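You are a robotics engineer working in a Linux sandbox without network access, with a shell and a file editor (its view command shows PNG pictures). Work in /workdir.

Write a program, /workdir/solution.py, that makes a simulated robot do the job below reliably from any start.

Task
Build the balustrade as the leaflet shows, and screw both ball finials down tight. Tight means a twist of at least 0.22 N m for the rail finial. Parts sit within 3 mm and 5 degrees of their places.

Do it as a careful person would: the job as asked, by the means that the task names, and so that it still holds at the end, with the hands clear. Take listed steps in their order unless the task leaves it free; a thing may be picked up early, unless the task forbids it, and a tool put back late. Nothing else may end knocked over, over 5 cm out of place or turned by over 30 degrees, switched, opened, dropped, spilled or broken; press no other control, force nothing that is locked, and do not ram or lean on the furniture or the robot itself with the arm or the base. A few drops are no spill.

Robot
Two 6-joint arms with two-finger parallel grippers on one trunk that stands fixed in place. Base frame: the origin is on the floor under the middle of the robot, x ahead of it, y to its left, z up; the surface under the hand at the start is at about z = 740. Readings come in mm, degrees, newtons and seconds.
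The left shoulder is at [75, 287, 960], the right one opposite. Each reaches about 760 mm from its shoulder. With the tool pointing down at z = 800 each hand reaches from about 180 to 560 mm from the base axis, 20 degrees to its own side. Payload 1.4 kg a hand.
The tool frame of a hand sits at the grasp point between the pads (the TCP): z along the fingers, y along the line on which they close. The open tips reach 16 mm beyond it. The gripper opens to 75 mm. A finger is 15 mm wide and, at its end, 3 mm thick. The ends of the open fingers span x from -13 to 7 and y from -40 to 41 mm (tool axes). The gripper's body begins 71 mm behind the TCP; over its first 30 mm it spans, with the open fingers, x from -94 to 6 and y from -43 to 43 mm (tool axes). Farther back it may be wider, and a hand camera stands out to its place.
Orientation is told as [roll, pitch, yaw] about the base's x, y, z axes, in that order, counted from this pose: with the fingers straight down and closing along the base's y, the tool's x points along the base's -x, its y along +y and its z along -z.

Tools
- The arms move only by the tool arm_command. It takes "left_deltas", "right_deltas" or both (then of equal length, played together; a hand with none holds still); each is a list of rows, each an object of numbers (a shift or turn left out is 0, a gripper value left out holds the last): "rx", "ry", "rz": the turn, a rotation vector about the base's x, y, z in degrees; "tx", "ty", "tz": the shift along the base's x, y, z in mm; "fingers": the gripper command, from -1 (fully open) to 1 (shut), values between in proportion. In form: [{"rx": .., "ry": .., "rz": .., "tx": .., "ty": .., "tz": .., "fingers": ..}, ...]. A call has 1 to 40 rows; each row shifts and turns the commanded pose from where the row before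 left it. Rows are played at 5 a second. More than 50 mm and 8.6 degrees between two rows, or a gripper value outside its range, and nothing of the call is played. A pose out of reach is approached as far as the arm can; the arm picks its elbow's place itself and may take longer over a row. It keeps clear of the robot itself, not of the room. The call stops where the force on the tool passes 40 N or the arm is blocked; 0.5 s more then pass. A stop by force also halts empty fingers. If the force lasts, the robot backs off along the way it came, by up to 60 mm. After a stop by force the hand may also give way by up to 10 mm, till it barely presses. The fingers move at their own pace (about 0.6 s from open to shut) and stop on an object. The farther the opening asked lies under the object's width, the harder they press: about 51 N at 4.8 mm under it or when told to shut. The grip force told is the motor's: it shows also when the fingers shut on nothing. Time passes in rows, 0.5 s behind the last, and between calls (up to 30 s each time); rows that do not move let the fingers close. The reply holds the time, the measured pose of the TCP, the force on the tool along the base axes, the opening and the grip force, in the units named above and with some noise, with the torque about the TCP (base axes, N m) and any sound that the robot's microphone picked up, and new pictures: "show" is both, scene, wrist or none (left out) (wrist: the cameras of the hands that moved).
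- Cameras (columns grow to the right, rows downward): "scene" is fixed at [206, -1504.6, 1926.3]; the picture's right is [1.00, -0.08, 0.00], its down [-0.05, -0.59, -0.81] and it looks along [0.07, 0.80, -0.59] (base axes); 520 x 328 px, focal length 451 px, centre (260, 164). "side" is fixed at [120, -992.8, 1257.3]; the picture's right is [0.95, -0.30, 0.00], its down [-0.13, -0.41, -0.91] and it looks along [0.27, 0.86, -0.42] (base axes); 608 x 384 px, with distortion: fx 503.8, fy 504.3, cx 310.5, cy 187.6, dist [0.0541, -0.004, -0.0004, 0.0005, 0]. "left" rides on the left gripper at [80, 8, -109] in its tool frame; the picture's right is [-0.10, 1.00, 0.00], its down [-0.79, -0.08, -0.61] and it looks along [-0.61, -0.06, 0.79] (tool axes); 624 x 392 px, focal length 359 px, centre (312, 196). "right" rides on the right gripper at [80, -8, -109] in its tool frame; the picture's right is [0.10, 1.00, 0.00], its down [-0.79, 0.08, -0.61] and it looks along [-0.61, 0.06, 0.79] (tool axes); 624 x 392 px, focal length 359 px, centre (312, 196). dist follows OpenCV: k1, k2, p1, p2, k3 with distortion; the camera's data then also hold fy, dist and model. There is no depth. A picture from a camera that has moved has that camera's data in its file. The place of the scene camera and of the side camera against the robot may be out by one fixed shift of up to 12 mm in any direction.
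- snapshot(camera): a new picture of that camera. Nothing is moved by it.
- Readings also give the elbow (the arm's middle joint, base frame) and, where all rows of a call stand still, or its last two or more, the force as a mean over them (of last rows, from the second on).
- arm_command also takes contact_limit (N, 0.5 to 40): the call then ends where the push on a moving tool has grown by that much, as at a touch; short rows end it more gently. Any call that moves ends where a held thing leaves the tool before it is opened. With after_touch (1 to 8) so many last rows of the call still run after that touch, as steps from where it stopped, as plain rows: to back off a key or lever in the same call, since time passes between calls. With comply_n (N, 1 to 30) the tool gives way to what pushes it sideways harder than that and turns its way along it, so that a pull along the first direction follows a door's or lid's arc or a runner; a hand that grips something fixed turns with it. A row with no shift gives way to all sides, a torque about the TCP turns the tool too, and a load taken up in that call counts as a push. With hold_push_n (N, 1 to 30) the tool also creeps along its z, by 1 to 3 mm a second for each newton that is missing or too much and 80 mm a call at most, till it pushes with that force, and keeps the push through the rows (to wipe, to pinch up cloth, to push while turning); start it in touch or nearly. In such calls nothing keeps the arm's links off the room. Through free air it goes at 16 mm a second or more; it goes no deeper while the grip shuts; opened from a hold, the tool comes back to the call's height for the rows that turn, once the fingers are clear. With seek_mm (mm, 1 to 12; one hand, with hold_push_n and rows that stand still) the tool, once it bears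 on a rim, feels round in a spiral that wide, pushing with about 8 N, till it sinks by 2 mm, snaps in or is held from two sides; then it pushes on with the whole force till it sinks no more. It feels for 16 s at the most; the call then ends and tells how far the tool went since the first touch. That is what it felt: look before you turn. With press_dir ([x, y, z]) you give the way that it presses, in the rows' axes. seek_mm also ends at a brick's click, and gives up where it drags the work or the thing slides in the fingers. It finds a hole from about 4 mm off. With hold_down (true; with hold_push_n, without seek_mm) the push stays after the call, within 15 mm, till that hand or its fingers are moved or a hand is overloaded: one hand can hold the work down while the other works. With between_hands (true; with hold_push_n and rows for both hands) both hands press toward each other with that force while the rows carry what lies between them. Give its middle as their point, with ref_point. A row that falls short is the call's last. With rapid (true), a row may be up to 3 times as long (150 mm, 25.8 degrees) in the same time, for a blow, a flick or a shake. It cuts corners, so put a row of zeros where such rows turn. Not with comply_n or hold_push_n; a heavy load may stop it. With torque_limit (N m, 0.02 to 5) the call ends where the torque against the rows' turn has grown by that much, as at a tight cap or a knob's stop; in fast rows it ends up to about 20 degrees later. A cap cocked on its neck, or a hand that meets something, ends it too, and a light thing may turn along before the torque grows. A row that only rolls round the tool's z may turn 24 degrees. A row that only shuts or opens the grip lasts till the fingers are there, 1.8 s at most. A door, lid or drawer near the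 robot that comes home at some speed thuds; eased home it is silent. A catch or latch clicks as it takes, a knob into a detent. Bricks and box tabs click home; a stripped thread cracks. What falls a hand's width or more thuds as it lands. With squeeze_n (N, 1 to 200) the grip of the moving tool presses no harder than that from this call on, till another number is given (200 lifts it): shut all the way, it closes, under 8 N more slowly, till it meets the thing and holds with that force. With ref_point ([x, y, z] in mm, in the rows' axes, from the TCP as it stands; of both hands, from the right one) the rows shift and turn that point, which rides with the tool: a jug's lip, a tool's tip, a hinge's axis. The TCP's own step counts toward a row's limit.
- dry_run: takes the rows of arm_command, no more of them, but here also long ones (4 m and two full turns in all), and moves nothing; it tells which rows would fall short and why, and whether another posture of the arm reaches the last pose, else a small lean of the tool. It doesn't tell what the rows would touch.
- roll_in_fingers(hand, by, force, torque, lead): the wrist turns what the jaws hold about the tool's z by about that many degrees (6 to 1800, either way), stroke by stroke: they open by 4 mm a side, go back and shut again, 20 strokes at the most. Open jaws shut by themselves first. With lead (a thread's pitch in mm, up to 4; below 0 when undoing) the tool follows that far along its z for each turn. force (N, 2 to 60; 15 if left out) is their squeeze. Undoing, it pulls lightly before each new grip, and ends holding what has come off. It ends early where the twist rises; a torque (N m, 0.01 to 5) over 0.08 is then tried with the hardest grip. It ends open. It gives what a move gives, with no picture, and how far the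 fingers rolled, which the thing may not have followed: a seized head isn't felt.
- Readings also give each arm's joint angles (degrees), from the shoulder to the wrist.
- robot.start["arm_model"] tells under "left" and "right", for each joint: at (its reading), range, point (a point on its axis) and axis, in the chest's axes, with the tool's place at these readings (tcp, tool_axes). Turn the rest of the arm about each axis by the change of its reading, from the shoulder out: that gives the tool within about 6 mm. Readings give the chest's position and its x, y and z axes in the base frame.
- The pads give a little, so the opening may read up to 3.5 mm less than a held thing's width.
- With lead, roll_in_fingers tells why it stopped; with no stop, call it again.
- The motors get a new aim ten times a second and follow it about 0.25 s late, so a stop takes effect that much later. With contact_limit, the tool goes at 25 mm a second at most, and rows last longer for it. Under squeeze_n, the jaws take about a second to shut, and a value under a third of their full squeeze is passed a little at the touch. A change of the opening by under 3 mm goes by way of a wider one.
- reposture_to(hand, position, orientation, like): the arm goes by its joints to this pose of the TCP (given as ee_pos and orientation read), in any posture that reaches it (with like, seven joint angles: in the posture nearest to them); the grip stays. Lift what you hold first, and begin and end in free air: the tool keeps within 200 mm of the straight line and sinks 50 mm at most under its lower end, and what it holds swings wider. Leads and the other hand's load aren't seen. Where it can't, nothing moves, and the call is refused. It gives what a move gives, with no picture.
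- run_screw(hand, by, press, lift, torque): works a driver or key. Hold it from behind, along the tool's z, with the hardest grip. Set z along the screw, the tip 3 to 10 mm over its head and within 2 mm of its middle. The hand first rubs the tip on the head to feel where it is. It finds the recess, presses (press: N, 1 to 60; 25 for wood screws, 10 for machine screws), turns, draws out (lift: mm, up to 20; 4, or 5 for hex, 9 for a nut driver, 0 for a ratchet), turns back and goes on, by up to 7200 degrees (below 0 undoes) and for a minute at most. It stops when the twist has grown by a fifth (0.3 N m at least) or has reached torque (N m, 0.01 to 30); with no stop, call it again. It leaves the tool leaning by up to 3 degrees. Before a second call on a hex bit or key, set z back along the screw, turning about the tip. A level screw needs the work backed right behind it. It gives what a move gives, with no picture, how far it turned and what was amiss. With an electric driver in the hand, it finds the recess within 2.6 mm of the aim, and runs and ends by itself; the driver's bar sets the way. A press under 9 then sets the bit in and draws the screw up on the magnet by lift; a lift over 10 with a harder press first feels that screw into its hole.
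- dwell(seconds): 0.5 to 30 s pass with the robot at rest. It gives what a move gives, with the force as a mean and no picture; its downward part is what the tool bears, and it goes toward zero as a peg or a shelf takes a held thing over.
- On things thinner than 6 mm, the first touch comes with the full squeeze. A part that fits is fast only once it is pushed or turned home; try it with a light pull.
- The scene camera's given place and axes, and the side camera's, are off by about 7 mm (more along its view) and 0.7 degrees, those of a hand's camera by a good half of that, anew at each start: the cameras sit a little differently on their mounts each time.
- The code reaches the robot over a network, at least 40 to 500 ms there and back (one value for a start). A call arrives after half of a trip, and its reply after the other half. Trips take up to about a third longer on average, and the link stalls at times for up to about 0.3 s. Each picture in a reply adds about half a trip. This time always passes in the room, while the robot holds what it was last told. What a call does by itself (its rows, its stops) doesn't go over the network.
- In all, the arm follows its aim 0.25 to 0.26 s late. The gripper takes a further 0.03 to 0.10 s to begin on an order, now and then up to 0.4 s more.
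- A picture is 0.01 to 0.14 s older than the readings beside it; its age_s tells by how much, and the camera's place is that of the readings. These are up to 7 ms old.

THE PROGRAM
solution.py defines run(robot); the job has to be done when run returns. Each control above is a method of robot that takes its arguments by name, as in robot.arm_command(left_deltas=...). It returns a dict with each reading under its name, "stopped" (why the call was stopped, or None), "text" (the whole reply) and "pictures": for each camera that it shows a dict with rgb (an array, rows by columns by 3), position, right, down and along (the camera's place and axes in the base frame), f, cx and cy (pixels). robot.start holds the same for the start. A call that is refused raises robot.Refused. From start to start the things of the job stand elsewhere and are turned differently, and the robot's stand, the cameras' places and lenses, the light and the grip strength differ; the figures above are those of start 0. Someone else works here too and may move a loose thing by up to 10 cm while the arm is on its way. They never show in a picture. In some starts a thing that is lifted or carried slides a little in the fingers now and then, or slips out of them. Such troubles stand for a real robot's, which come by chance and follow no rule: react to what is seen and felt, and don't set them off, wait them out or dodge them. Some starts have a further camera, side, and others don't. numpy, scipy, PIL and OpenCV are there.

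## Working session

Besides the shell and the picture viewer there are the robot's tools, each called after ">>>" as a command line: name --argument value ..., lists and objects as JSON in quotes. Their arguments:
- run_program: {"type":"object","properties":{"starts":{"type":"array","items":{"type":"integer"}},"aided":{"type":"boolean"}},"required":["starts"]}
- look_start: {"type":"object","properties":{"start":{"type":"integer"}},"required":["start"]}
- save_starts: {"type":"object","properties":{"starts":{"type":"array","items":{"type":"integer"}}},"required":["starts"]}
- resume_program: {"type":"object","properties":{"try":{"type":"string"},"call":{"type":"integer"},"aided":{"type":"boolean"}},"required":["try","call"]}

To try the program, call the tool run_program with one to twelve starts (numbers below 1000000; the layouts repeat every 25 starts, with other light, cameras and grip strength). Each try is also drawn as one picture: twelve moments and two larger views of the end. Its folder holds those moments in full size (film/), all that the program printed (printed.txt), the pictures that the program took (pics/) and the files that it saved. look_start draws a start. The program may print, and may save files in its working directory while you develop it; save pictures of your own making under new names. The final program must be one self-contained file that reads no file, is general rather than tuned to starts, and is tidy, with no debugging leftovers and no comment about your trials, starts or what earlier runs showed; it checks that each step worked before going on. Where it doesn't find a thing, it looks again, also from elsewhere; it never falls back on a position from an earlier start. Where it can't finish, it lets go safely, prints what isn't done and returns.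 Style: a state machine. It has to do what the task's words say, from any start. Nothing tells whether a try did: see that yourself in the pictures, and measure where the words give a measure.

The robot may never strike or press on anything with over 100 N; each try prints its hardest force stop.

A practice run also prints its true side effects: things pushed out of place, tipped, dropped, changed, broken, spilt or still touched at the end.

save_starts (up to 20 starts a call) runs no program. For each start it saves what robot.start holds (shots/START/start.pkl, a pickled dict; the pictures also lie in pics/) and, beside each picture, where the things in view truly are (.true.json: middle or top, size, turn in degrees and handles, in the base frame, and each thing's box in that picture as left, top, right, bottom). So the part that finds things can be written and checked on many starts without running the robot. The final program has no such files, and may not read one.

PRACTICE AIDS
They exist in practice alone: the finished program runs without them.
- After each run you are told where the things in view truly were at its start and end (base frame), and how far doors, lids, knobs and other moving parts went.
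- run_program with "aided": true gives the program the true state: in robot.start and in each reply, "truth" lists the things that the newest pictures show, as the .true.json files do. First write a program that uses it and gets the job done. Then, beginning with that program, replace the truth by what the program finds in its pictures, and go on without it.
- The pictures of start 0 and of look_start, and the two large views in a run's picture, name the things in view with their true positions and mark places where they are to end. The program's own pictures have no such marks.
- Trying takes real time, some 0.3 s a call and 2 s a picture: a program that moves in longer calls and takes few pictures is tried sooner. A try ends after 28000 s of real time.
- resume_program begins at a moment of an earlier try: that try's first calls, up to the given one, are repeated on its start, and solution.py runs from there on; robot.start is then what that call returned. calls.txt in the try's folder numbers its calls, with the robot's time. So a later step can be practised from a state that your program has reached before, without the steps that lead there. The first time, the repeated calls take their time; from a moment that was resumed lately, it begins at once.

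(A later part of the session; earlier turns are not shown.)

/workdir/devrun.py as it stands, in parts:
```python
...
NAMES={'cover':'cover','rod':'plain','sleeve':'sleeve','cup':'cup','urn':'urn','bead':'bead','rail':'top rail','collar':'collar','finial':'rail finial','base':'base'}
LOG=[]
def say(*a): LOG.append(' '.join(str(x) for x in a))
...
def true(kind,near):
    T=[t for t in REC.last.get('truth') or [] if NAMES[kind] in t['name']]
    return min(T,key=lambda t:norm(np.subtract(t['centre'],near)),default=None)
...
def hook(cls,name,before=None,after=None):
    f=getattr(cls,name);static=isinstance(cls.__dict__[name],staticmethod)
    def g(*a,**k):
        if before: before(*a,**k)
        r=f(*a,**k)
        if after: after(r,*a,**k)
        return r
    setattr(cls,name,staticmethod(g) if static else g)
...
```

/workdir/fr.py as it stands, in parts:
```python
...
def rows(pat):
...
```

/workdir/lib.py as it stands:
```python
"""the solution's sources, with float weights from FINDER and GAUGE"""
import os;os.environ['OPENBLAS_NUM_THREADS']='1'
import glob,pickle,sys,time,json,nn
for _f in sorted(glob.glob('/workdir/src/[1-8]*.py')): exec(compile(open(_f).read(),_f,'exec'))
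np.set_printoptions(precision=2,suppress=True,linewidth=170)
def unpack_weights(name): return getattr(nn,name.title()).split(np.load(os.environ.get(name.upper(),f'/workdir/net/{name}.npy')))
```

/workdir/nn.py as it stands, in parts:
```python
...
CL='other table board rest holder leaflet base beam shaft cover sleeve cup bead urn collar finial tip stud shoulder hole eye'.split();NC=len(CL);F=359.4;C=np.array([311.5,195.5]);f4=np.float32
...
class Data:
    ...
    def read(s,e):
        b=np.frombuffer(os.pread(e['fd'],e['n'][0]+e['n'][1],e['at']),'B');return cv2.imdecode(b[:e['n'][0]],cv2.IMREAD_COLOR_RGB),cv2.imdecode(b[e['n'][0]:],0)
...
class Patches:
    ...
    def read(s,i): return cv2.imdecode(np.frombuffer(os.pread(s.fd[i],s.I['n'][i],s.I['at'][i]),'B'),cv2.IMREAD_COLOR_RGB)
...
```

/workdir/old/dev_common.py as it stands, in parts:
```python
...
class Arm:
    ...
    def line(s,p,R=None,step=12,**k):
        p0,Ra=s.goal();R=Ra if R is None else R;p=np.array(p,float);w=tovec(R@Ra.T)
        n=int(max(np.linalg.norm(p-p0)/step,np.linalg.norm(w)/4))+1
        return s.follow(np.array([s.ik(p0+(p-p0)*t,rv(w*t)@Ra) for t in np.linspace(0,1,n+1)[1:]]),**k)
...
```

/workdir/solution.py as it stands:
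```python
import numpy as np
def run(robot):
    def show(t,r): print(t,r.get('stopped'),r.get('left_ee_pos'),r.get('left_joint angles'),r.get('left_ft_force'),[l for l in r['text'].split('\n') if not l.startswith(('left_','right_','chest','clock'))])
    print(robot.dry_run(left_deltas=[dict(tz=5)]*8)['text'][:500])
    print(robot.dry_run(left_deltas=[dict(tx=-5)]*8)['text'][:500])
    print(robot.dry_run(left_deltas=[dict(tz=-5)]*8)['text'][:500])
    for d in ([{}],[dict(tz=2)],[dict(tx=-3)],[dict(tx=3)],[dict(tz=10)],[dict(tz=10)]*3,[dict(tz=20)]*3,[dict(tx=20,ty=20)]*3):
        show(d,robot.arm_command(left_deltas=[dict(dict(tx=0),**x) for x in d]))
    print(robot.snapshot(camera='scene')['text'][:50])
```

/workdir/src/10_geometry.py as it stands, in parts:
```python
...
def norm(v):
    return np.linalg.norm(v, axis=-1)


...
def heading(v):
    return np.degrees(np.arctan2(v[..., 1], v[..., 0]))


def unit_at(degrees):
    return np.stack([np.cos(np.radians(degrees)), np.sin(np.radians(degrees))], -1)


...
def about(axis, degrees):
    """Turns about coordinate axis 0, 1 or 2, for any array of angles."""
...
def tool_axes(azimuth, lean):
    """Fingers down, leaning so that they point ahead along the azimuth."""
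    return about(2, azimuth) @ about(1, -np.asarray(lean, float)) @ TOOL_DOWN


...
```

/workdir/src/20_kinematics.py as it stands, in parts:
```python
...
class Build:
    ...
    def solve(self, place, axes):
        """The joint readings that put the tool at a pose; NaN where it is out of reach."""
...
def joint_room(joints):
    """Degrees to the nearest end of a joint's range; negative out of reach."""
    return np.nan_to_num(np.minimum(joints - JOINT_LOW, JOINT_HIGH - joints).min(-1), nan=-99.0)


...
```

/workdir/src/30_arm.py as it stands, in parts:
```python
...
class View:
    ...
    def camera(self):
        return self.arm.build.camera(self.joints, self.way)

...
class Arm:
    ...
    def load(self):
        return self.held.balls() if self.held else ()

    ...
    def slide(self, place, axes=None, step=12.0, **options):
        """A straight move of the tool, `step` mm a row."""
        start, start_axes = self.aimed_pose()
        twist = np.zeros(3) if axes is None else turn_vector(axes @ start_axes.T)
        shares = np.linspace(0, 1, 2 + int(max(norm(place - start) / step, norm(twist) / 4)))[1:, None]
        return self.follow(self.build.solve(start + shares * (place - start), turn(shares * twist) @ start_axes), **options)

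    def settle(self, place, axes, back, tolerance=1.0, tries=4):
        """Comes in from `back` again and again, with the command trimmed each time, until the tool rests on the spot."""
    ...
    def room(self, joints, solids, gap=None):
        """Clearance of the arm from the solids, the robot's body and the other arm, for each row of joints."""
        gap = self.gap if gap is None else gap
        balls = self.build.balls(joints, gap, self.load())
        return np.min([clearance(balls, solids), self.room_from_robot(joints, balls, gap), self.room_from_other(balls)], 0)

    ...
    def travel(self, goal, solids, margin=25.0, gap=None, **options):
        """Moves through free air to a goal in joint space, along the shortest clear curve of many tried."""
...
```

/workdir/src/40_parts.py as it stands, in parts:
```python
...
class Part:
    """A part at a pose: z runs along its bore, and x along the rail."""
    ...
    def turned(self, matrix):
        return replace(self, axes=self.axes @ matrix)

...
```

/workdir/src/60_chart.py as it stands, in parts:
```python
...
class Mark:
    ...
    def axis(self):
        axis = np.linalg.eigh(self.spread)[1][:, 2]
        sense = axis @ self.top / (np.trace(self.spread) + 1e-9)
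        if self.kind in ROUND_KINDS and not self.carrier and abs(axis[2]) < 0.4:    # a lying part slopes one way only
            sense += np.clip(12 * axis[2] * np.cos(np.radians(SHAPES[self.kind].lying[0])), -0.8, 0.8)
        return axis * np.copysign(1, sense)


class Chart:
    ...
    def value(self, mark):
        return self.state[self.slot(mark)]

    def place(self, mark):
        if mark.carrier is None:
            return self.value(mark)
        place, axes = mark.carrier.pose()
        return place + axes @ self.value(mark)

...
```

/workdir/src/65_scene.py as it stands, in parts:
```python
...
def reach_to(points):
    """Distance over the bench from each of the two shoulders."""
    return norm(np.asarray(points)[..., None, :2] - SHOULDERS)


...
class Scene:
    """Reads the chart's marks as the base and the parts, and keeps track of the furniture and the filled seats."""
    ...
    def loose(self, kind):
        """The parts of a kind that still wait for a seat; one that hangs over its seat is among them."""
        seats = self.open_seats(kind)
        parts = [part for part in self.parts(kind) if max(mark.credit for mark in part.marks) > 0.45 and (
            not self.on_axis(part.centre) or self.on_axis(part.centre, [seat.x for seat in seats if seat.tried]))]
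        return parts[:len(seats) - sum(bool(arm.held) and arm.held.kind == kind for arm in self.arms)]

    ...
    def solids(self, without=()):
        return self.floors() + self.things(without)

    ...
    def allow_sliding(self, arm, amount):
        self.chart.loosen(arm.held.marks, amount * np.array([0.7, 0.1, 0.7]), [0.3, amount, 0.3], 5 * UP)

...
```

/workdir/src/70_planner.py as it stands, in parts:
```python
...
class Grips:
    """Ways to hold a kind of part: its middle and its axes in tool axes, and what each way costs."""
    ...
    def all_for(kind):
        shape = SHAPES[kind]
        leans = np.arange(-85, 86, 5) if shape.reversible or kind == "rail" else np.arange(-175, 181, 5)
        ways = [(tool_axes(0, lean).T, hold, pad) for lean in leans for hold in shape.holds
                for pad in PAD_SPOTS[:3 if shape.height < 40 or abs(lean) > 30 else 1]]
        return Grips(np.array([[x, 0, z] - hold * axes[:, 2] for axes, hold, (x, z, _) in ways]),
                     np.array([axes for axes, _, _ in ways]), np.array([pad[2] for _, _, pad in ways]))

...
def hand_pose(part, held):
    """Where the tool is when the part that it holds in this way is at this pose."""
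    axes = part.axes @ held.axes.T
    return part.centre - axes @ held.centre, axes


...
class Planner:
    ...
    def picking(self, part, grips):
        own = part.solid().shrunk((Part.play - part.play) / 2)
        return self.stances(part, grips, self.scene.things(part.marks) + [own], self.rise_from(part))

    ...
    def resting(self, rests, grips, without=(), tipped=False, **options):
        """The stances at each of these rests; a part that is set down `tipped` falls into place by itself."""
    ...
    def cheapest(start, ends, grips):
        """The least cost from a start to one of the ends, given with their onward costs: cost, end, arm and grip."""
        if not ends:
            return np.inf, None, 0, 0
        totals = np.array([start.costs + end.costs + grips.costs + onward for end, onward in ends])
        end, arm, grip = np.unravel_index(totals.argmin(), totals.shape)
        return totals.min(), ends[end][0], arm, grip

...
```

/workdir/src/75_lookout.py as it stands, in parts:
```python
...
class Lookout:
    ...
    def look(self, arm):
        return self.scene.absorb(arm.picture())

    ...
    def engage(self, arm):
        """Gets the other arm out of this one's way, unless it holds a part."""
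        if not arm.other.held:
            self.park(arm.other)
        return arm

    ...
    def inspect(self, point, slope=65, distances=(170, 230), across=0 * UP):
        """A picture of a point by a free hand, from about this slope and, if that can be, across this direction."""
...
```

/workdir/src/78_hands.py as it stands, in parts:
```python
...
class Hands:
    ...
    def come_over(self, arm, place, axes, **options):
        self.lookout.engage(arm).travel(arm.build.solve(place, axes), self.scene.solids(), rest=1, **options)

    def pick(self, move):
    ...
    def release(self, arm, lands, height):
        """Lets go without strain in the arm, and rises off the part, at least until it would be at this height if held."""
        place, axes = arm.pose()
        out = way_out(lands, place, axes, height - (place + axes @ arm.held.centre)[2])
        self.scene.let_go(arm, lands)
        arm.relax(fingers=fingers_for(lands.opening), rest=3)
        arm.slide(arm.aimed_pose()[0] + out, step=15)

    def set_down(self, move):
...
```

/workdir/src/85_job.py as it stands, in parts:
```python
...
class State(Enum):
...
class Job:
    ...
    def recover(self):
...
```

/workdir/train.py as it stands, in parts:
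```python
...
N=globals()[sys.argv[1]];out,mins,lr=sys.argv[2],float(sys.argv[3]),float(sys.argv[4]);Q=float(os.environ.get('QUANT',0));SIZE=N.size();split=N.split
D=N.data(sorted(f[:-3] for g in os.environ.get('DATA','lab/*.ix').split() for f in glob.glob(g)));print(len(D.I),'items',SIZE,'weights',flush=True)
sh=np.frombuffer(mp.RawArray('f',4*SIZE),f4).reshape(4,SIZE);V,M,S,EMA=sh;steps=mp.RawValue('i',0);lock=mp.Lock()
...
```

```bash
cd /workdir; cat lab2.py; cat label.py
```

```text
"""lab2.py runs/NNN_startS ... : labels an aided run's pictures -> lab/NNN_startS.{ix,bin,pb,px.npy}, and lab/X.vw for evaluation"""
import label as LB,lib,pack
from lib import *
from scipy.optimize import least_squares
LB.Build,LB.FINGER_BALLS,LB.PALM_BALLS=Build,FINGER_BALLS,PALM_BALLS
def load(d):
    L,V=pickle.load(open(d+'/log.pkl','rb'));files={h:sorted(glob.glob(f'{d}/pics/*_{h}.png'),key=lambda f:int(os.path.basename(f).split('_')[0]))[1:] for h in SIDES};c={h:0 for h in SIDES}
    for v in V: v['file']=files[v['h']][c[v['h']]] if c[v['h']]<len(files[v['h']]) else None;c[v['h']]+=1
    return L,[v for v in V if v['file'] and 'E' in v and v['truth']]
def feats(t):
    k,p=t['kind'],t['centre']
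    if k=='base': return [(n,p+t['axes']@(o-104.5*UP)) for n,o in BASE_FEATURES]
    if k=='rail': return [('eye',p+t['axes']@[s,0,9]) for s in(-125,125)]
    if k=='rod': return [('tip',p+82*s*t['axis']) for s in(-1,1)]
    return [(k,p)]
def things_of(V,n):
    an=glob.glob(f'lab/0*_start{n%25}.fix')[0];first=pickle.load(open(an,'rb'))['things'][0];state=[dict(t) for t in first];raw=[None]*len(state);out=[]
    for v in V:
        used=set();T=v['truth'];a=int(v['h']=='right')
        hands={h:(k,*(lambda p,A:(p+A@c,A@X))(*Build(SIDES[h],v['E'][int(h=='right')]).tool(v['j'] if h==v['h'] else v['oj']))) for h,(k,c,X) in v['held'].items()}
        for _,i,m in sorted([(norm(s['centre']-t['centre']),i,m) for i,s in enumerate(state) for m,t in enumerate(T) if s['kind']==LB.KIND[t['name']]]):
            if i in used or -1-m in used: continue
            used|={i,-1-m};t=T[m];s=state[i];key=(*t['centre'],t['tilt'],t['yaw'] if s['kind'] in('base','rail') else 0)
            if raw[i]==key or (norm(first[i]['centre']-t['centre'])<1.6 and s['kind'] not in('base','rail') and 'moved' not in s): raw[i]=key;continue
            raw[i]=key;o=LB.thing(t,s['key'],{});o['moved']=1;o['tilt']=t['tilt']
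            held=[x for x in hands.values() if x[0]==o['kind'] and norm(x[1]-o['centre'])<45]
            if o['kind']=='rail' and t['tilt']>1: o['unsure']=t['tilt']
            elif o['kind'] not in('base','rail') and 1<t['tilt']<179:
                o['unsure']=t['tilt'];z=held[0][2][:,2] if held else None
                if z is not None and SHAPES[o['kind']].reversible and (z[2]>0)!=(t['tilt']<90): z=-z
                if z is not None and abs(angle_between(z,UP)-t['tilt'])<8 and norm(z[:2])>.05: o['axis']=about(2,heading(z))@about(1,t['tilt'])@UP;del o['unsure'];o['weight']=.6
            state[i]=o
        th=[dict(s) for s in state]
        for i,s in enumerate(th):
            s['held']=next((h for h,x in hands.items() if x[0]==s['kind'] and norm(x[1]-s['centre'])<45),None);s['listed']=i in used
        for h,x in hands.items():
            if x[0]=='finial' and not any(s['held']==h for s in th) and not all(s['listed'] for s in th if s['kind']=='finial'):
                i=[i for i,s in enumerate(th) if s['kind']=='finial' and not s['listed']][0];state[i]['lost']=th[i]['lost']=1
        for i,s in enumerate(th):
            if s.get('lost') and not s['listed']:
                M=[m for m in v['marks'] if m[0]=='finial' and m[5]>.4 and all(norm(m[3]-u['centre'])>25 for u in th if u['kind']=='finial' and u['listed'])]
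                s['gone']=not M
                if M: m=max(M,key=lambda m:(bool(m[1]),m[5]));s.update(centre=m[3].copy(),axis=hands[m[1]][2][:,2] if m[1] else squared_up(m[4]),weight=.15,held=m[1])
        out.append([s for s in th if not s.get('gone')])
    return out
def matches(v,c,R,th,tol):
    Fs=[(k,p,t) for t in th for k,p in feats(t)];o=[]
    for k,ray,d,b,ax,se,q in v['S']:
        r=R@ray;cand=[(norm(np.cross(p-c,r)),p,t) for kk,p,t in Fs if kk==k and abs(np.log(norm(p-c)/d))<.2 and (p-c)@r>0]
        if cand and q>.5 and (m:=min(cand,key=lambda m:m[0]))[0]<tol: o.append((ray,m[1],np.hypot(.45,b*SPANS[k])*(3 if m[2]['held'] or 'unsure' in m[2] else 1),m[2],k,ax,b))
    return o
def process(d):
    n=int(d.split('start')[1]);L,V=load(d);Fu,_=LB.static_world(None,n);TH=things_of(V,n);last=max(i for i,v in enumerate(V) if v['state']=='SURVEY');poses=[]
    for i,v in enumerate(V):
        if i<last: v['E']=V[last]['E']
        poses.append(Build(SIDES[v['h']],v['E'][int(v['h']=='right')]).camera(v['j'],v['way']))
    G=np.zeros(6);move=lambda x,c,R,o:(turn(x[3:])@(c-o)+o+x[:3],turn(x[3:])@R);O=np.array([400,0,800.])
    for tol in(12,4):
        M=[(c,R@m[0],m[1],m[2]) for v,(c,R),th in zip(V,poses,TH) for m in matches(v,*move(G,c,R,O),th,tol)];c_,r_,p_,s_=map(np.array,zip(*M))
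        G=least_squares(lambda x:(np.cross(p_-((c_-O)@turn(x[3:]).T+O+x[:3]),r_@turn(x[3:]).T)/s_[:,None]).ravel(),G,loss='soft_l1').x
    out=[];vw=[];X=[]
    for v,(c,R),th in zip(V,poses,TH):
        c,R=move(G,c,R,O);M=matches(v,c,R,th,5);x=np.zeros(6)
        if M:
            r_,p_,s_=(np.array([m[i] for m in M]) for i in range(3));x=least_squares(lambda x:np.r_[(np.cross(p_-c-x[:3],r_@(turn(x[3:])@R).T)/s_[:,None]).ravel(),x/[.6,.6,.5,.17,.17,.17]],x,loss='soft_l1').x;X.append(x)
        c,R=move(x,c,R,c);vague=[]
        for t in th:
            if 'unsure' in t:
                tl=t['unsure'];best=None
                def with_(a): return dict(t,axes=t['axes']@about(1,-tl*2*a)) if t['kind']=='rail' else dict(t,axis=about(2,a)@about(1,tl)@UP)
                for a in((0,1) if t['kind']=='rail' else range(0,360,6)):
                    u=with_(a);m=matches(v,c,R,[u],12);sc=sum(1-norm(np.cross(y[1]-c,R@y[0]))/12+(0 if t['kind']=='rail' else abs(R@y[5]@u['axis'])+.05*(R@y[5]@u['axis'])) for y in m)
                    if m and(best is None or sc>best[0]): best=sc,u
                if best: t.update(best[1]);t['weight']=.4
                elif t['kind'] in ROUND_KINDS and min(tl,180-tl)<8: t['axis']=UP*(1 if tl<90 else -1);t['weight']=.6
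                else: t['weight']=0.;vague+=[np.r_[(p-c)@R,40] for k,p in feats(t)]
        ids,T=LB.render(v,c,R,v['E'],Fu,th);by={t['key']:t for t in th};T[:,7]*=(1 if len(M)>1 else .6)
        base=[t for t in th if t['kind']=='base'][0];focus=np.array([(6 if by[k]['held'] else 2.5 if by[k].get('moved') and by[k]['kind']!='base' else 1) for k in (T[:,8]//10).astype(int)],float)
        out.append(dict(jpg=cv2.imencode('.jpg',cv2.imread(v['file']),[cv2.IMWRITE_JPEG_QUALITY,96,cv2.IMWRITE_JPEG_SAMPLING_FACTOR,cv2.IMWRITE_JPEG_SAMPLING_FACTOR_444])[1],ids=cv2.imencode('.png',ids)[1],T=T,area=np.bincount(ids.ravel(),minlength=128)[32:32+len(T)],up=R[2],focus=focus,vague=vague,loose=.01,
            role=[('own' if by[k]['held']==v['h'] else 'helped' if by[k]['held'] else 'seated' if by[k]['kind']!='base' and by[k].get('moved') and norm((by[k]['centre']-base['centre'])@base['axes']*[0,1,0])<8 and norm(by[k]['centre']-base['centre'])<190 else 'moved' if by[k].get('moved') and by[k]['kind']!='base' else 'still') for k in (T[:,8]//10).astype(int)],call=v['call'],file=v['file']))
    print(d,len(V),'gauge',G.round(1),'per view',np.std(X,0).round(2),flush=True);pack.pack('lab/'+d.split('/')[1],out)
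if __name__=='__main__':
    for d in sys.argv[1:]: process(d.rstrip('/'))
from scene import *
CL='other table board rest holder leaflet base beam shaft cover sleeve cup bead urn collar finial tip stud shoulder hole eye'.split();CI={k:i for i,k in enumerate(CL)}
ANY=len(CL)   # some background class
yy,xx=np.mgrid[:196,:312];PIX=np.stack([2*xx+.5,2*yy+.5],-1);RAY=unit(np.concatenate([(PIX-C)/F,np.ones((196,312,1))],-1)).astype('f')
def hit_box(o,d,half):
    with np.errstate(all='ignore'):
        a,b=(-np.array(half)-o).astype('f')/d,(np.array(half)-o).astype('f')/d;lo,hi=np.minimum(a,b).max(-1),np.maximum(a,b).min(-1)
    return np.where((lo<hi)&(lo>0),lo,np.inf)
def hit_rev(o,d,prof):
    P=[(0,prof[0][1])]+list(prof)+[(0,prof[-1][1])];best=np.full(d.shape[:-1],np.inf);d=d.astype(float);dd=d[...,0]**2+d[...,1]**2;od=o[0]*d[...,0]+o[1]*d[...,1];oo=o[0]**2+o[1]**2
    with np.errstate(all='ignore'):
      for (r0,z0),(r1,z1) in zip(P,P[1:]):
        if abs(z1-z0)<1e-6:
            t=(z0-o[2])/d[...,2];ok=(oo+2*t*od+t*t*dd<max(r0,r1)**2)&(t>0);best=np.where(ok&(t<best),t,best);continue
        k=(r1-r0)/(z1-z0);e=r0+k*(o[2]-z0);A=dd-(k*d[...,2])**2;B=od-e*k*d[...,2];q=np.sqrt(B*B-A*(oo-e*e))
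        for t in((-B-q)/A,(-B+q)/A):
            z=o[2]+t*d[...,2];best=np.where((z>=z0)&(z<=z1)&(t>0)&(t<best),t,best)
    return best
class Canvas:
    def __init__(s,c,R): s.c,s.R=c,R;s.D=RAY@R.T.astype('f');s.z=np.full((196,312),np.inf);s.id=np.zeros((196,312),'B');s.T=[]
    def window(s,p,A,half):
        q=(p+(np.array([[i,j,k] for i in(-1,1) for j in(-1,1) for k in(-1,1)])*half)@A.T-s.c)@s.R
        if q[:,2].max()<5: return None
        if q[:,2].min()<5: return np.s_[:,:]
        u=(q[:,:2]/q[:,2:]*F+C)/2;lo=np.maximum(np.floor(u.min(0))-1,0).astype(int);hi=np.minimum(u.max(0)+2,[312,196]).astype(int)
        return np.s_[lo[1]:hi[1],lo[0]:hi[0]] if (hi>lo).all() else None
    def put(s,p,A,shape,label):
        rev=isinstance(shape,list);half=[max(r for r,z in shape)]*2+[max(abs(z) for r,z in shape)] if rev else shape;w=s.window(p,A,half)
        if w is None: return
        o=(s.c-p)@A;d=s.D[w]@A.astype('f');t=hit_rev(o,d,shape) if rev else hit_box(o,d,shape);m=t<s.z[w]
        s.z[w][m]=t[m];s.id[w][m]=label(o+d[m]*t[m][:,None]) if callable(label) else label
    def mark(s,k,p,axis,w=1.,key=-1):
        s.T.append([CI[k],*((p-s.c)@s.R),*(axis@s.R),w,key,*p]);return 31+len(s.T)
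def rim(k,half,b): return lambda q:np.where((abs(q[:,:2])>np.array(half[:2])-b).any(1),ANY,CI[k])
def fat(prof,g): return [(r+g,z) for r,z in prof]
def render(v,c,R,E,Fu,things):
    """things: dicts with kind, centre, axes (base, rail) or axis, weight, key"""
    cv=Canvas(c,R);b=Fu['bench'];B=about(2,b[2]);o=np.r_[b[:2],740.]
    with np.errstate(all='ignore'):
        t=(740-c[2])/cv.D[...,2];q=(c+cv.D*t[...,None]-o)@B
    cv.id[:]=np.where((t>0)&(q[...,0]>-215)&(q[...,0]<520)&(abs(q[...,1])<1100),ANY,0);cv.id[(t>0)&(q[...,0]>-150)&(q[...,0]<430)&(abs(q[...,1])<620)]=1
    for k,half,z,g in(('left',(149,114,7.5),747.5,1.5),('right',(149,114,7.5),747.5,1.5),('rest',(25,120,7.5),747.5,3),('holder',(18,85,12),767,1)):
        x=Fu[k];A=about(2,x[2]);p=np.r_[x[:2],z];cv.put(p-.1*UP,A,np.add(half,[g,g,0]),ANY);cv.put(p,A,np.add(half,[-g,-g,0]),CI.get(k,2));
        if k=='rest':
            for y in(-90,90): cv.put(p+A@[0,y,11],A,(24,8,3.5),CI[k])
    x=Fu['leaflet'];A=about(2,x[2]);L=A@about(1,-61.5);p=np.r_[x[:2],740]+A@[-24,0,0]
    cv.put(p+L@[150,0,0],L,(168,228,1),lambda q:np.where((abs(q[:,0])>138)|(abs(q[:,1])>196),ANY,CI['leaflet']))
    if (c-p-L@[150,0,0])@L[:,2]<25 or abs((c-p)@A[:,1])>200: cv.put(p+A@[190,0,60],A,(90,228,60),ANY)
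    by=lambda k:[t for t in things if t['kind']==k]
    ends=lambda t:[(t['centre']+82*s*t['axis'],s*t['axis']) for s in(-1,1)]
    for t in things:
        k,p,w,key=t['kind'],t['centre'],t.get('weight',1.),t['key']*10
        if k=='base':
            A=t['axes'];o=p-104.5*A[:,2];H=[]
            for n,x in enumerate((-60,0,60)):
                h=o+A@[x,0,40];H.append(CI['base'] if any(norm((e-h)[:2])<7 and e[2]<h[2]-1 for r in by('rod') for e,_ in ends(r)) else cv.mark('hole',h,A[:,0],w,key+n))
            cv.put(o+24*A[:,2],A,(158,27,16),lambda q:np.where((q[:,2]>15.9)&(abs(q[:,0])<80)&(np.hypot((q[:,0]+90)%60-30,q[:,1])<14),np.array(H)[np.clip(np.round(q[:,0]/60).astype(int)+1,0,2)],CI['base']))
            for n,x in enumerate((-125,125)):
                cv.put(o+A@[x,0,4],A,(32,65,4),CI['base']);s=o+A@[x,0,209];h=o+A@[x,0,167]
                a=CI['shaft'] if any(norm(f['centre']-23*f['axis']-s+8*UP)<10 for f in by('finial')) else cv.mark('stud',s,A[:,2],w,key+3+n)
                e=CI['shaft'] if any(abs(r['centre'][2]-h[2]-9)<8 and norm(r['centre']-p)<90 for r in by('rail')) else cv.mark('shoulder',h,A[:,2],w,key+5+n)
                cv.put(o+A@[x,0,0],A,[(12,40),(12,165),(10,167),(4.8,167),(4.8,209)],lambda q:np.where(q[:,2]>180,a,np.where(q[:,2]>143,e,CI['shaft'])))
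        elif k=='rail':
            A=t['axes'];H=[CI['beam'] if any(norm(f['centre']-p-A@[x,0,15])<8 for f in by('collar')) else cv.mark('eye',p+A@[x,0,9],-np.sign(x)*A[:,0],w,key+n) for n,x in enumerate((-125,125))]
            cv.put(p,A,(152,18,9),lambda q:np.where(abs(q[:,0])>102,np.where(q[:,0]<0,*H),CI['beam']))
        elif k=='rod':
            H=[]
            for n,(e,a) in enumerate(ends(t)):
                buried=(a[2]<-.9 and e[2]<779) or any(norm((e-r['centre'])@r['axes']*[0,1,1])<10 and norm(e-r['centre'])<80 for r in by('rail')) or any(norm(f['centre']-e)<PROF[f['kind']][-1][1]+1 for f in things if f['kind'] in('sleeve','cup','bead','urn'))
                H.append(CI['shaft'] if buried else cv.mark('tip',e,a,w,key+n))
            cv.put(p,upright_on(t['axis']),fat(PROF[k],.4),lambda q:np.where(q[:,2]>56,H[1],np.where(q[:,2]<-56,H[0],CI['shaft'])))
        else: cv.put(p,upright_on(t['axis']),PROF[k],cv.mark(k,p,t['axis'],w,key))
    # things that may hide the scene: the robot's body, the other arm, the own hand
    maybe=np.zeros((196,312),'B');sure=maybe.copy();zz=np.minimum(cv.z,np.where(cv.D[...,2]<0,(740-c[2])/np.minimum(cv.D[...,2],-1e-4),1e4))
    maybe[hit_box(c-[-20,0,835],cv.D,(178,430,52))<zz]=1;sure[hit_box(c-[-20,0,830],cv.D,(145,400,12))<zz]=1;maybe[hit_box(c-[-40,0,400],cv.D,(150,150,430))<zz]=1
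    a=v['h']=='left';O=Build(-SIDES[v['h']],E[int(a)]);ob=O.balls(v['oj'][None],v['ogap'])[0];pl=O.chain(v['oj'])[0];ob=np.vstack([ob]+[np.r_[pl[1]+s*(pl[2]-pl[1]),45] for s in np.linspace(-.3,1,8)])
    def hull(P,grow,out,depth):
        q=(P[:,:3]-c)@R;ok=q[:,2]>P[:,3]+5
        if not ok.any(): return
        q,r=q[ok],np.maximum(P[ok,3]+grow,.3);an=np.linspace(0,6.28,11)[:,None,None];u=(q[:,:2]/q[:,2:]*F+C+(r*norm(q)/q[:,2]**2*F)[:,None]*np.concatenate([np.cos(an),np.sin(an)],2)).reshape(-1,2)/2
        m=np.zeros((196,312),'B');cv2.fillConvexPoly(m,cv2.convexHull(np.clip(u,-3000,3000).astype('i')),1);out[(m>0)&(zz>(norm(q)-r).min()+depth)]=1
    nf=len(FINGER_BALLS)
    for P in[ob[:nf],ob[nf:2*nf],ob[2*nf:2*nf+20]]+[x[None] for x in ob[2*nf+20:]]: hull(P,7 if len(P)==1 else 3,maybe,0)
    for x in ob: hull(x[None],-.35*x[3]-1,sure,2*x[3])
    Bd=Build(SIDES[v['h']],E[1-int(a)]);f=FINGER_BALLS+[0,v['gap']/2,0,0];T=lambda P:np.c_[(P[:,:3]-Bd.camera_place)@Bd.camera_axes@R.T+c,P[:,3]]
    for P in(f,f*[1,-1,1,1],PALM_BALLS[:20]): hull(T(P),3.5,maybe,0)
    for P in(f[5:],f[5:]*[1,-1,1,1],PALM_BALLS[:20]): hull(T(P),-4,sure,75)
    maybe|=sure;cv.id[sure>0]=0;cv.id[maybe>0]|=128
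    return cv.id,np.array(cv.T,'f').reshape(-1,12)
def thing(t,key,axes):
    k=KIND[t['name']];p=np.array(t['centre'],float);o=dict(kind=k,centre=p,key=key)
    if k=='base': o['axes']=about(2,t['yaw']);p[2]=844.5
    elif k=='rail':
        A=about(2,t['yaw']);o['axes']=A@about(1,t['tilt']*axes.get('rail',1)) if t['tilt']>1 else A
    elif t['tilt']<3 or t['tilt']>177:
        o['axis']=UP*(1 if t['tilt']<3 else -1);h=PROF[k][-1][1]
        for z in(740,755):
            if abs(p[2]-h-z)<.7: p[2]=z+h
    else:
        a=axes.get(tuple(t['centre']),0)
        if abs(t['tilt']-90)<2: a=t['yaw']-90
        o['axis']=about(2,a)@about(1,t['tilt'])@UP;o['weight']=.3
    return o
def static_world(d,n):
    Fu,ax=pickle.load(open(f'lab/furn{n%25}.pkl','rb'));x=Fu['right'];bj=45 if x[2]>25 else 0;Fu['bench']=np.r_[(Fu['left'][:2]+x[:2])/2,bj];return Fu,ax
def views_things(d,ax):
    """per view, the things with the unlisted ones carried over"""
    cur=world(d['V']);cnt={};state=[]
    for t in cur:
        cnt[t['name']]=cnt.get(t['name'],0)+1
        if cnt[t['name']]<={'plain baluster':3,'baluster cup':1,'slim urn':1}.get(t['name'],2): state.append(t)
    out=[]
    for v in d['V']:
        used=set()
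        for _,i,t in sorted([(norm(np.subtract(s['centre'],t['centre'])),i,n) for i,s in enumerate(state) for n,t in enumerate(v['truth']) if s['name']==t['name']]):
            if i in used or -1-t in used: continue
            used|={i,-1-t};state[i]=v['truth'][t]
        out.append([thing(t,i,ax) for i,t in enumerate(state)])
    return out
def paint(v,ids):
    im=cv2.resize(cv2.imread(v['file']),(312,196),interpolation=cv2.INTER_AREA);col=np.random.default_rng(3).integers(40,255,(128,3));col[0]=0;col[ANY]=128
    o=(.65*255*(im/255)**.7+.35*col[ids&127]).astype('B');o[(ids>127)&((xx+yy)%6==0)]=255;return o
if __name__=='__main__':
  for fn in sys.argv[1:]:
    d=pickle.load(open(fn,'rb'));n=int(fn.split('start')[1][:-3]);Fu,ax=static_world(d,n);c,R=d['o']['pose'];out=[];fix=pickle.load(open(fn[:-2]+'fix','rb')) if os.path.exists(fn[:-2]+'fix') else None
    TH=fix['things'] if fix else views_things(d,ax)
    if fix: c,R=fix['pose'];d['E']=fix['E']
    for i,(v,th) in enumerate(zip(d['V'],TH)):
        ids,T=render(v,c[i],R[i],d['E'],Fu,th);T[:,7]*=1 if d['o']['n'][i]>60 else .4
        if n==0 and 14<=i<46: ids[(ids==ANY)|(ids==2)|(ids==4)|(ids==1)]=ANY;T[:,7]*=.3
        out.append(dict(jpg=cv2.imencode('.jpg',cv2.imread(v['file']),[cv2.IMWRITE_JPEG_QUALITY,96,cv2.IMWRITE_JPEG_SAMPLING_FACTOR,cv2.IMWRITE_JPEG_SAMPLING_FACTOR_444])[1],ids=cv2.imencode('.png',ids)[1],T=T,area=np.bincount(ids.ravel(),minlength=128)[32:32+len(T)],up=R[i][2]))
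    pickle.dump(out,open(fn[:-2]+'lb','wb'))
```

```bash
cd /workdir; cat > pv.py <<'E'
"""pv.py kind : patches of a kind, by the axis' angle to the line of sight; and counts"""
from nn import *
names=sorted(f[:-3] for f in glob.glob('lab/*.ix'));D=Patches(names);r=np.random.default_rng(int(sys.argv[2]) if len(sys.argv)>2 else 0)
edges=[-1,-.9,-.7,-.4,0,.4,.7,.9,1.01]
for k in (9,11,13,15): I=np.flatnonzero((D.I['kind']==k)&(D.I['size']>22));print(CL[k],np.histogram(D.I['axis'][I,2],edges)[0])
k=CL.index(sys.argv[1]);I=np.flatnonzero((D.I['kind']==k)&(D.I['size']>35)&(D.I['doubt']==0));rows=[]
for a,b in zip(edges,edges[1:]):
    J=I[(D.I['axis'][I,2]>=a)&(D.I['axis'][I,2]<b)];J=r.permutation(J)[:12];row=np.zeros((96,96*12,3),'B')
    for n,j in enumerate(J):
        p=D.read(j)[8:104,8:104].copy();v=D.I['axis'][j];cv2.line(p,(12,12),(int(12+11*v[0]),int(12+11*v[1])),(255,0,0),2);cv2.circle(p,(12,12),2,(0,255,0),-1);row[:,96*n:96*n+96]=p
    rows.append(row)
cv2.imwrite('v/t.png',np.vstack(rows)[...,::-1])
E
python3 pv.py urn
```

```text
cover [ 534  553 1004  660   19    0    0    0]
cup [177 315 398 235  53  24  10  16]
urn [216 406 461 359 131 106  54  23]
finial [297 374 627 541  50  13   5   0]
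```

View /workdir/v/t.png

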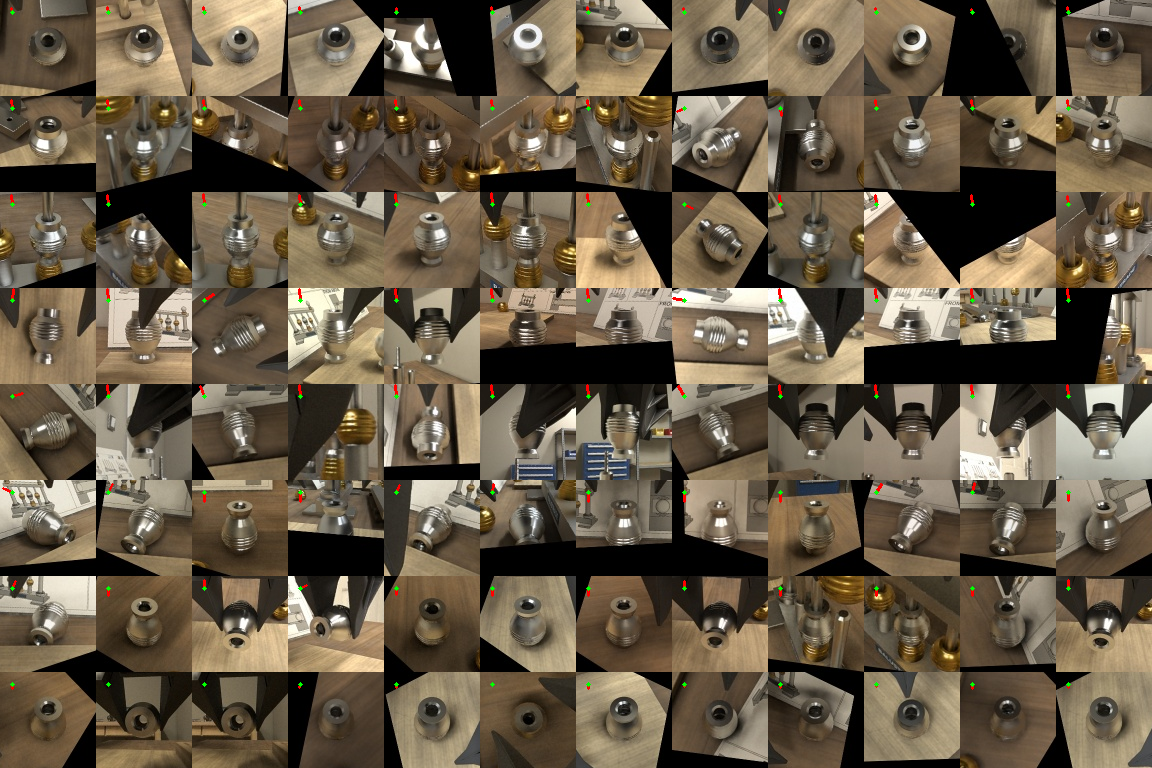

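```bash
cd /workdir; cat lib.py; python3 - <<'E'
import pickle,glob,numpy as np
for n in range(25):
    an=glob.glob(f'lab/0*_start{n}.fix')[0];first=pickle.load(open(an,'rb'))['things'][0]
    print(n,[(t['kind'],int(np.degrees(np.arccos(t['axis'][2]))),t['centre'].round().astype(int).tolist()) for t in first if 'axis' in t and t['axis'][2]<.95])
E
cat lg.py; grep -n PROF scene.py | head -3; sed -n 1,30p scene.py | cut -c1-260
```

```text
"""the solution's sources, with float weights from FINDER and GAUGE"""
import os;os.environ['OPENBLAS_NUM_THREADS']='1'
import glob,pickle,sys,time,json,nn
for _f in sorted(glob.glob('/workdir/src/[1-8]*.py')): exec(compile(open(_f).read(),_f,'exec'))
np.set_printoptions(precision=2,suppress=True,linewidth=170)
def unpack_weights(name): return getattr(nn,name.title()).split(np.load(os.environ.get(name.upper(),f'/workdir/net/{name}.npy')))
0 []
1 [('cup', 29, [371, 420, 762])]
2 []
3 []
4 [('bead', 180, [278, -431, 757])]
5 [('cup', 100, [407, 305, 757]), ('urn', 180, [443, -640, 771])]
6 [('cover', 18, [368, 441, 757])]
7 []
8 [('cover', 19, [675, 257, 757])]
9 [('cup', 32, [516, 154, 763]), ('finial', 77, [508, -181, 757])]
10 [('sleeve', 90, [633, 208, 752]), ('bead', 90, [477, -186, 760])]
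11 []
12 [('cover', 18, [526, 286, 756])]
13 [('cover', 34, [210, 387, 761]), ('bead', 180, [214, -170, 756]), ('urn', 83, [534, -316, 762])]
14 [('cover', 18, [57, 550, 756]), ('bead', 90, [663, 234, 760])]
15 []
16 [('finial', 78, [498, -569, 756]), ('finial', 78, [476, -177, 757])]
17 [('finial', 78, [418, -591, 757])]
18 [('urn', 84, [535, -245, 761])]
19 [('cover', 25, [12, 490, 759])]
20 [('sleeve', 90, [416, 161, 751])]
21 [('sleeve', 90, [259, 426, 751]), ('finial', 78, [361, -62, 757])]
22 [('sleeve', 90, [253, 169, 751]), ('cup', 29, [182, 232, 762])]
23 [('cover', 21, [255, 446, 757]), ('bead', 180, [400, -482, 756]), ('urn', 180, [577, -321, 771])]
24 [('cover', 18, [513, 364, 757])]
"""lg.py run_start first last [kind] : one line per call"""
from lib import *
L,V=pickle.load(open(glob.glob(f'runs/{sys.argv[1]}*/log.pkl')[0],'rb'));a,b=int(sys.argv[2]),int(sys.argv[3]);kind=sys.argv[4] if len(sys.argv)>4 else None
np.set_printoptions(precision=1);t=0
for n,name,k,r,st,A in L:
    if a<=n<=b and 'clock' in r:
        h=k.get('hand') or('left' if 'left_deltas' in k else 'right');j=read_joints(r,h);cmd,goal,E=A[h];B=Build(SIDES[h],E);p=B.tool(j)[0]
        T=[x for x in r.get('truth') or [] if kind and kind in x['name']];T=min(T,key=lambda x:norm(p-x['centre']),default=None)
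        print(n,'%.1fs'%(r['clock']-t),h[0],k.get(h+'_deltas',name),'P' if 'show' in k else '',p,'miss',p-B.tool(goal)[0],'dj',j-goal,'F',np.array(r[h+'_ft_force']).round(),'g',r[h+'_finger_gap'],*(([int(x) for x in T['centre']],T['tilt']) if T else ()),*((j,r['stopped'],[x for x in r['text'].split('\n') if 'reach' in x]) if r['stopped'] or 'reach' in r['text'] else ()))
    t=r.get('clock',t)
5:PROF=dict(cover=[(25,-9),(25,2),(22.5,2),(22.5,5.5),(19.5,5.5),(19.5,9)],sleeve=[(11.5,-23),(11.5,23)],cup=[(19,-15),(19,-1),(18,-1),(18,4.3),(16.7,4.3),(16.7,9.6),(15,9.6),(15,15)],
9:    a=np.linspace(0,2*np.pi,n,endpoint=False);P=np.array(PROF[kind])
31:            if 'box' in t and k in PROF and t['tilt']<2: B.append((i,rings(k,np.array(t['centre'])),np.array(t['box'])-.5,k))
from off import *
from prof import world
KIND={'post foot cover':'cover','plain baluster':'rod','baluster sleeve':'sleeve','baluster cup':'cup','baluster bead':'bead','slim urn':'urn','top rail':'rail','finial collar':'collar','rail finial':'finial','balustrade base':'base'}
sph=lambda R,zc,z:[(np.sqrt(max(R*R-(x-zc)**2,0)),x) for x in z]
PROF=dict(cover=[(25,-9),(25,2),(22.5,2),(22.5,5.5),(19.5,5.5),(19.5,9)],sleeve=[(11.5,-23),(11.5,23)],cup=[(19,-15),(19,-1),(18,-1),(18,4.3),(16.7,4.3),(16.7,9.6),(15,9.6),(15,15)],
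 bead=sph(19.5,0,[-16.5,-13,-8,-3,3,8,13,16.5]),urn=[(13.5,-31),(13.5,-27.5),(11,-22),(15.5,-17),(20,-9),(22.7,-3),(23,5),(21.5,12),(18.5,17.5),(14,22),(14,31)],
 collar=[(17.5,-6),(17.5,6)],finial=[(12,-23),(12,-18),(8.5,-17),(8.5,-10.2)]+sph(17.7,5.3,[-6,-1,5.3,11,16,20,22.3,23]),rod=[(6,-82),(6,82)])
def rings(kind,p,axis=UP,n=24):
    a=np.linspace(0,2*np.pi,n,endpoint=False);P=np.array(PROF[kind])
    return p+np.stack([P[:,:1]*np.cos(a),P[:,:1]*np.sin(a),P[:,1:]+0*a],-1).reshape(-1,3)@upright_on(axis).T
def regauge(d,w,t):
    """turn the calibrated world by w degrees about z and shift it by t"""
    A=about(2,w);E=d['E'].copy()
    for a,s in enumerate((1,-1)):
        r=np.array([60,300.*s,960]);E[a,12:15]=A@(r+E[a,12:15])+t-r;E[a,15:18]=turn_vector(A@turn(E[a,15:18]))
    return E,np.c_[d['slack'][:,:3]@A.T,d['slack'][:,3:]@A.T]
def mosaic(d,z,S=1.,O=(0,-750),size=(900,1550),I=None):
    c,R=d['o']['pose'];st=[]
    for i,v in enumerate(d['V']):
        if d['o']['n'][i]<100 or c[i][2]<1000 or R[i][2,2]>-.6: continue
        H=K@R[i].T@(np.array([[S,0,O[0]],[0,S,O[1]],[0,0,z]])-np.outer(c[i],[0,0,1]));im=cv2.imread(v['file'])
        w=cv2.warpPerspective(np.dstack([im,255-255*hand_mask(v,4)]),H,size,flags=cv2.WARP_INVERSE_MAP|cv2.INTER_LINEAR)
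        yy,xx=np.ogrid[:size[1],:size[0]];w[(H[2,0]*xx+H[2,1]*yy+H[2,2])<30]=0;st.append(np.where(w[...,3:]==255,np.maximum(w[...,:3],1),0))
    st=np.sort(np.array(st),0);n=(st>0).sum(0);return np.take_along_axis(st,(len(st)-1-n//2)[None],0)[0]
if __name__=='__main__':
  for f in sorted(glob.glob('lab/*.ba')):
    d=pickle.load(open(f,'rb'));n=int(f.split('start')[1][:-3]);c,R=d['o']['pose'];B=[]
    for i in(0,1):
        for t in json.load(open(f"shots/{n}/pics/000_{d['V'][i]['h']}.true.json"))['things']:
            k=KIND[t['name']]
```

```bash
cd /workdir; cat > x4.py <<'E'
def nearest_true(point):
    T=[(k,t) for t in REC.last.get('truth') or [] for k in ROUND_KINDS if NAMES[k] in t['name']]
    return min(T,key=lambda x:norm(point-x[1]['centre']),default=(None,None))
_sightings=Scene.sightings
def sightings(scene,view):
    S=_sightings(scene,view)
    if REC.job.state is not State.SURVEY:
        c,R=view.camera()
        for s in S:
            k,t=nearest_true(c+R@s.ray*s.distance)
            if s.kind in ROUND_KINDS and t and k!=s.kind and norm(np.cross(t['centre']-c,R@s.ray))<10 and abs(norm(t['centre']-c)/s.distance-1)<.35:
                say('MISREAD',k,s.kind,'t%d'%t['tilt']);s.kind,s.distance=k,norm(t['centre']-c)
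    return S
Scene.sightings=sightings
def truth_fix(r,chart,view,S):
    if REC.job.state is State.SURVEY: return
    for m in chart.of(*ROUND_KINDS):
        t=true(m.kind,chart.value(m))
        if t and norm(chart.value(m)-t['centre'])<15 and not SHAPES[m.kind].reversible:
            ax=about(2,heading(m.axis()))@about(1,t['tilt'])@UP;m.spread=np.outer(ax,ax);m.top=ax
hook(Chart,'absorb',after=truth_fix)
def views_of(job,point,n,slopes=(22,82)):
    for _ in range(n):
        with suppress(Trouble): job.lookout.inspect(np.array(point,float),RANDOM.uniform(*slopes),np.array([170,230])*RANDOM.uniform(.8,1.3),np.r_[unit_at(RANDOM.uniform(0,360)),0])
def repose(job,kind,tilts):
    P,sc=job.planner,job.scene;near=np.array([380,0,760.])
    def choice(): return min(sc.loose(kind),key=lambda p:reach_to(p.centre).min()+300*(abs(p.tilt-tilts[0])<15),default=None)
    if not choice(): return say('no',kind)
    views_of(job,choice().centre,1,(45,65));part=choice()
    if not part: return say('no',kind)
    grips=Grips.all_for(kind);grips.costs=grips.costs+RANDOM.uniform(0,2,len(grips.costs));start=P.picking(part,grips);sh=part.shape
    for tilt in tilts:
        spots=sorted(P.rests(kind,False,part.marks),key=lambda r:norm(r.centre-near))[:3];h=sh.lying[1] if tilt==sh.lying[0] else sh.height/2*abs(np.cos(np.radians(tilt)))+sh.radius*np.sin(np.radians(tilt))
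        rests=[Part(kind,r.centre+(h-sh.height/2)*UP,about(2,yaw)@about(1,tilt)) for r in spots for yaw in(RANDOM.uniform(0,60)+np.arange(0,360,60) if 0<tilt<180 else[0])]
        cost,end,*how=P.cheapest(start,[(s,RANDOM.uniform(0,1)) for s in P.resting(rests,grips,part.marks,wanted=np.isfinite(start.costs),drops=(0,4,10,20,35) if kind=='cover' else(0,3,6))],grips)
        if np.isfinite(cost): break
    else: return say('no way',kind,tilts)
    move=job.move=P.move(start,grips,*how,end.part);arm=move.arm;job.hands.pick(move);say('to',tilt)
    for _ in range(2):
        for _ in range(30):
            p=np.array([RANDOM.uniform(280,480),arm.build.side*RANDOM.uniform(30,300),RANDOM.uniform(830,990)]);j=arm.build.solve(p,tool_axes(heading(p-arm.build.root)+RANDOM.uniform(-60,60),RANDOM.uniform(0,70)))
            if joint_room(j)>8 and arm.room(j[None],sc.solids())[0]>30:
                with suppress(NoWay): job.lookout.engage(arm).travel(j,sc.solids(),rest=1);sc.allow_sliding(arm,1);job.lookout.look(arm);views_of(job,sc.chart.place(arm.held.marks[0]),1,(10,60));break
    rest,drop=end.part.turned(end.turns[how[0],how[1]]),end.drops[how[0],how[1]];place,axes=hand_pose(rest,arm.held)
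    job.hands.come_over(arm,place+(LIFT+drop)*UP,axes);arm.settle(place+(drop+8)*UP,axes,20*UP,2.0,tries=2);arm.slide(place+(drop or -1.5)*UP,step=3,rest=1);job.hands.release(arm,rest,rest.centre[2]+LIFT)
    views_of(job,rest.centre,1);t=true(kind,rest.centre)
    if t: say('lies t%d'%t['tilt']);views_of(job,t['centre'],6 if t['tilt']>20 else 1)
def EXP(job):
    job.state=State.CHOOSE
    T={tuple(t['centre']):t for v in REC.views for t in v['truth'] or [] if t['tilt']>25 and not any(k in t['name'] for k in('plain','base','bead'))}
    for p,t in T.items(): views_of(job,p,12 if 'urn' in t['name'] else 6)
    for kind,tilts in(('urn',(83,)),('cup',(107,)),('finial',(79,)),('cover',(130,120,110,100)),('urn',(180,83)),('cup',(180,107)),('finial',(79,)),('collar',(90,)),('urn',(83,0))):
        try: repose(job,kind,tilts)
        except(Trouble,REC.Refused) as e:
            say('TROUBLE',e)
            with suppress(Trouble,REC.Refused):
                job.recover()
                for arm in job.arms:
                    if arm.held: job.hands.set_down(job.move)
        builtins.print('%d/%d'%(REC.last['clock'],REC.n),*LOG,file=open('dev.txt','a'));LOG.clear()
        if any(arm.held for arm in job.arms): break
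    job.state=State.DONE
E
python3 build.py dev x4.py
```

```text
639900 chars
```

>>> run_program --starts '[205]' --aided true

```text
start 205: the program ran to its end; ended at 1084 s after 394 calls; force stops 0; side effects: none; picture: runs/022_start205/film.png
truly, at the start (base frame, mm): balustrade base middle [512.0, -145.0, 844.0], turned -93.0 degrees; post foot cover middle [383.0, 156.0, 764.0], turned -19.0 degrees; post foot cover middle [315.0, 317.0, 749.0], turned 70.0 degrees; plain baluster middle [508.0, 213.0, 837.0], turned -93.0 degrees; plain baluster middle [505.0, 153.0, 837.0], turned -93.0 degrees; plain baluster middle [503.0, 93.0, 837.0], turned -93.0 degrees; baluster sleeve middle [258.0, -18.0, 763.0], turned 169.0 degrees; baluster cup middle [407.0, 307.0, 758.0], turned 178.0 degrees; baluster sleeve middle [503.0, 47.0, 778.0], turned -172.0 degrees; baluster bead middle [468.0, -344.0, 771.0], turned 172.0 degrees; baluster bead middle [375.0, -597.0, 756.0], turned -57.0 degrees; slim urn middle [443.0, -640.0, 771.0], turned -127.0 degrees; top rail middle [319.0, -148.0, 771.0], turned -92.0 degrees; finial collar middle [290.0, -375.0, 761.0], turned -90.0 degrees; finial collar middle [394.0, -265.0, 746.0], turned 176.0 degrees; rail finial middle [542.0, -524.0, 778.0], turned 37.0 degrees
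truly, at the end (base frame, mm): balustrade base middle [512.0, -145.0, 844.0], turned -93.0 degrees; post foot cover middle [383.0, 156.0, 764.0], turned -19.0 degrees; post foot cover middle [340.0, 87.0, 764.0], turned -179.0 degrees; plain baluster middle [508.0, 213.0, 837.0], turned -93.0 degrees; plain baluster middle [505.0, 153.0, 837.0], turned -93.0 degrees; plain baluster middle [503.0, 93.0, 837.0], turned -93.0 degrees; baluster sleeve middle [258.0, -18.0, 763.0], turned 169.0 degrees; baluster cup middle [447.0, 83.0, 773.0], turned 179.0 degrees; baluster sleeve middle [503.0, 47.0, 778.0], turned -172.0 degrees; baluster bead middle [468.0, -344.0, 771.0], turned 172.0 degrees; baluster bead middle [375.0, -597.0, 756.0], turned -57.0 degrees; slim urn middle [366.0, 237.0, 777.0], turned 154.0 degrees; top rail middle [319.0, -148.0, 771.0], turned -92.0 degrees; finial collar middle [230.0, -101.0, 757.0], turned 175.0 degrees; finial collar middle [394.0, -265.0, 746.0], turned 176.0 degrees; rail finial middle [401.0, -171.0, 757.0], turned -105.0 degrees
filled 0 troubles 0 cpu 39
```

```bash
cd /workdir; cat runs/022_start205/dev.txt; ls runs/022_start205/pics | wc -l
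```

```text
297/119 urn R135 [ 443. -640.  771.] t180 REST e [-0.3  2.1  0.1] gap 44.3 to 83 MISREAD urn cover t88 rel  lies t83 MISREAD cup collar t100
409/159 cup L-125 [408. 305. 757.] t100 REST e [ 0.5 -2.  -1. ] gap 37.3 to 107 rel  lies t100 MISREAD cup collar t100
517/191 finial R-40 [ 259. -435.  778.] t0 REST e [nan nan nan] gap 34.0 to 79 rel  lies t0
630/230 cover L-35 [314. 316. 749.] t0 REST e [ 1.1 -0.5  0.2] gap 48.1 to 110 MISREAD cover urn t77 rel  lies t180
738/269 urn R135 [407. -28. 762.] t83 REST MISREAD urn finial t83 e [ 0.8 -0.8 -0.3] gap 44.3 to 180 MISREAD urn cover t91 rel  lies t180
751/272 no way cup (180, 107)
870/313 finial R-35 [ 541. -524.  778.] t0 REST e [-1.7 -0.2  0. ] gap 33.5 to 79 MISREAD finial cover t62 rel  lies t77
967/352 collar R55 [ 289. -375.  761.] t0 REST e [-0.5  1.3 -0.2] gap 33.2 to 90 rel  MISREAD collar cup t90 lies t90 MISREAD cover finial t180 MISREAD collar cup t90 MISREAD collar cup t90
1083/394 MISREAD cup collar t100 urn L-130 [401. -59. 771.] t180 REST e [-2.  -1.9 -0.2] gap 44.3 to 83 rel  lies t83
280
```

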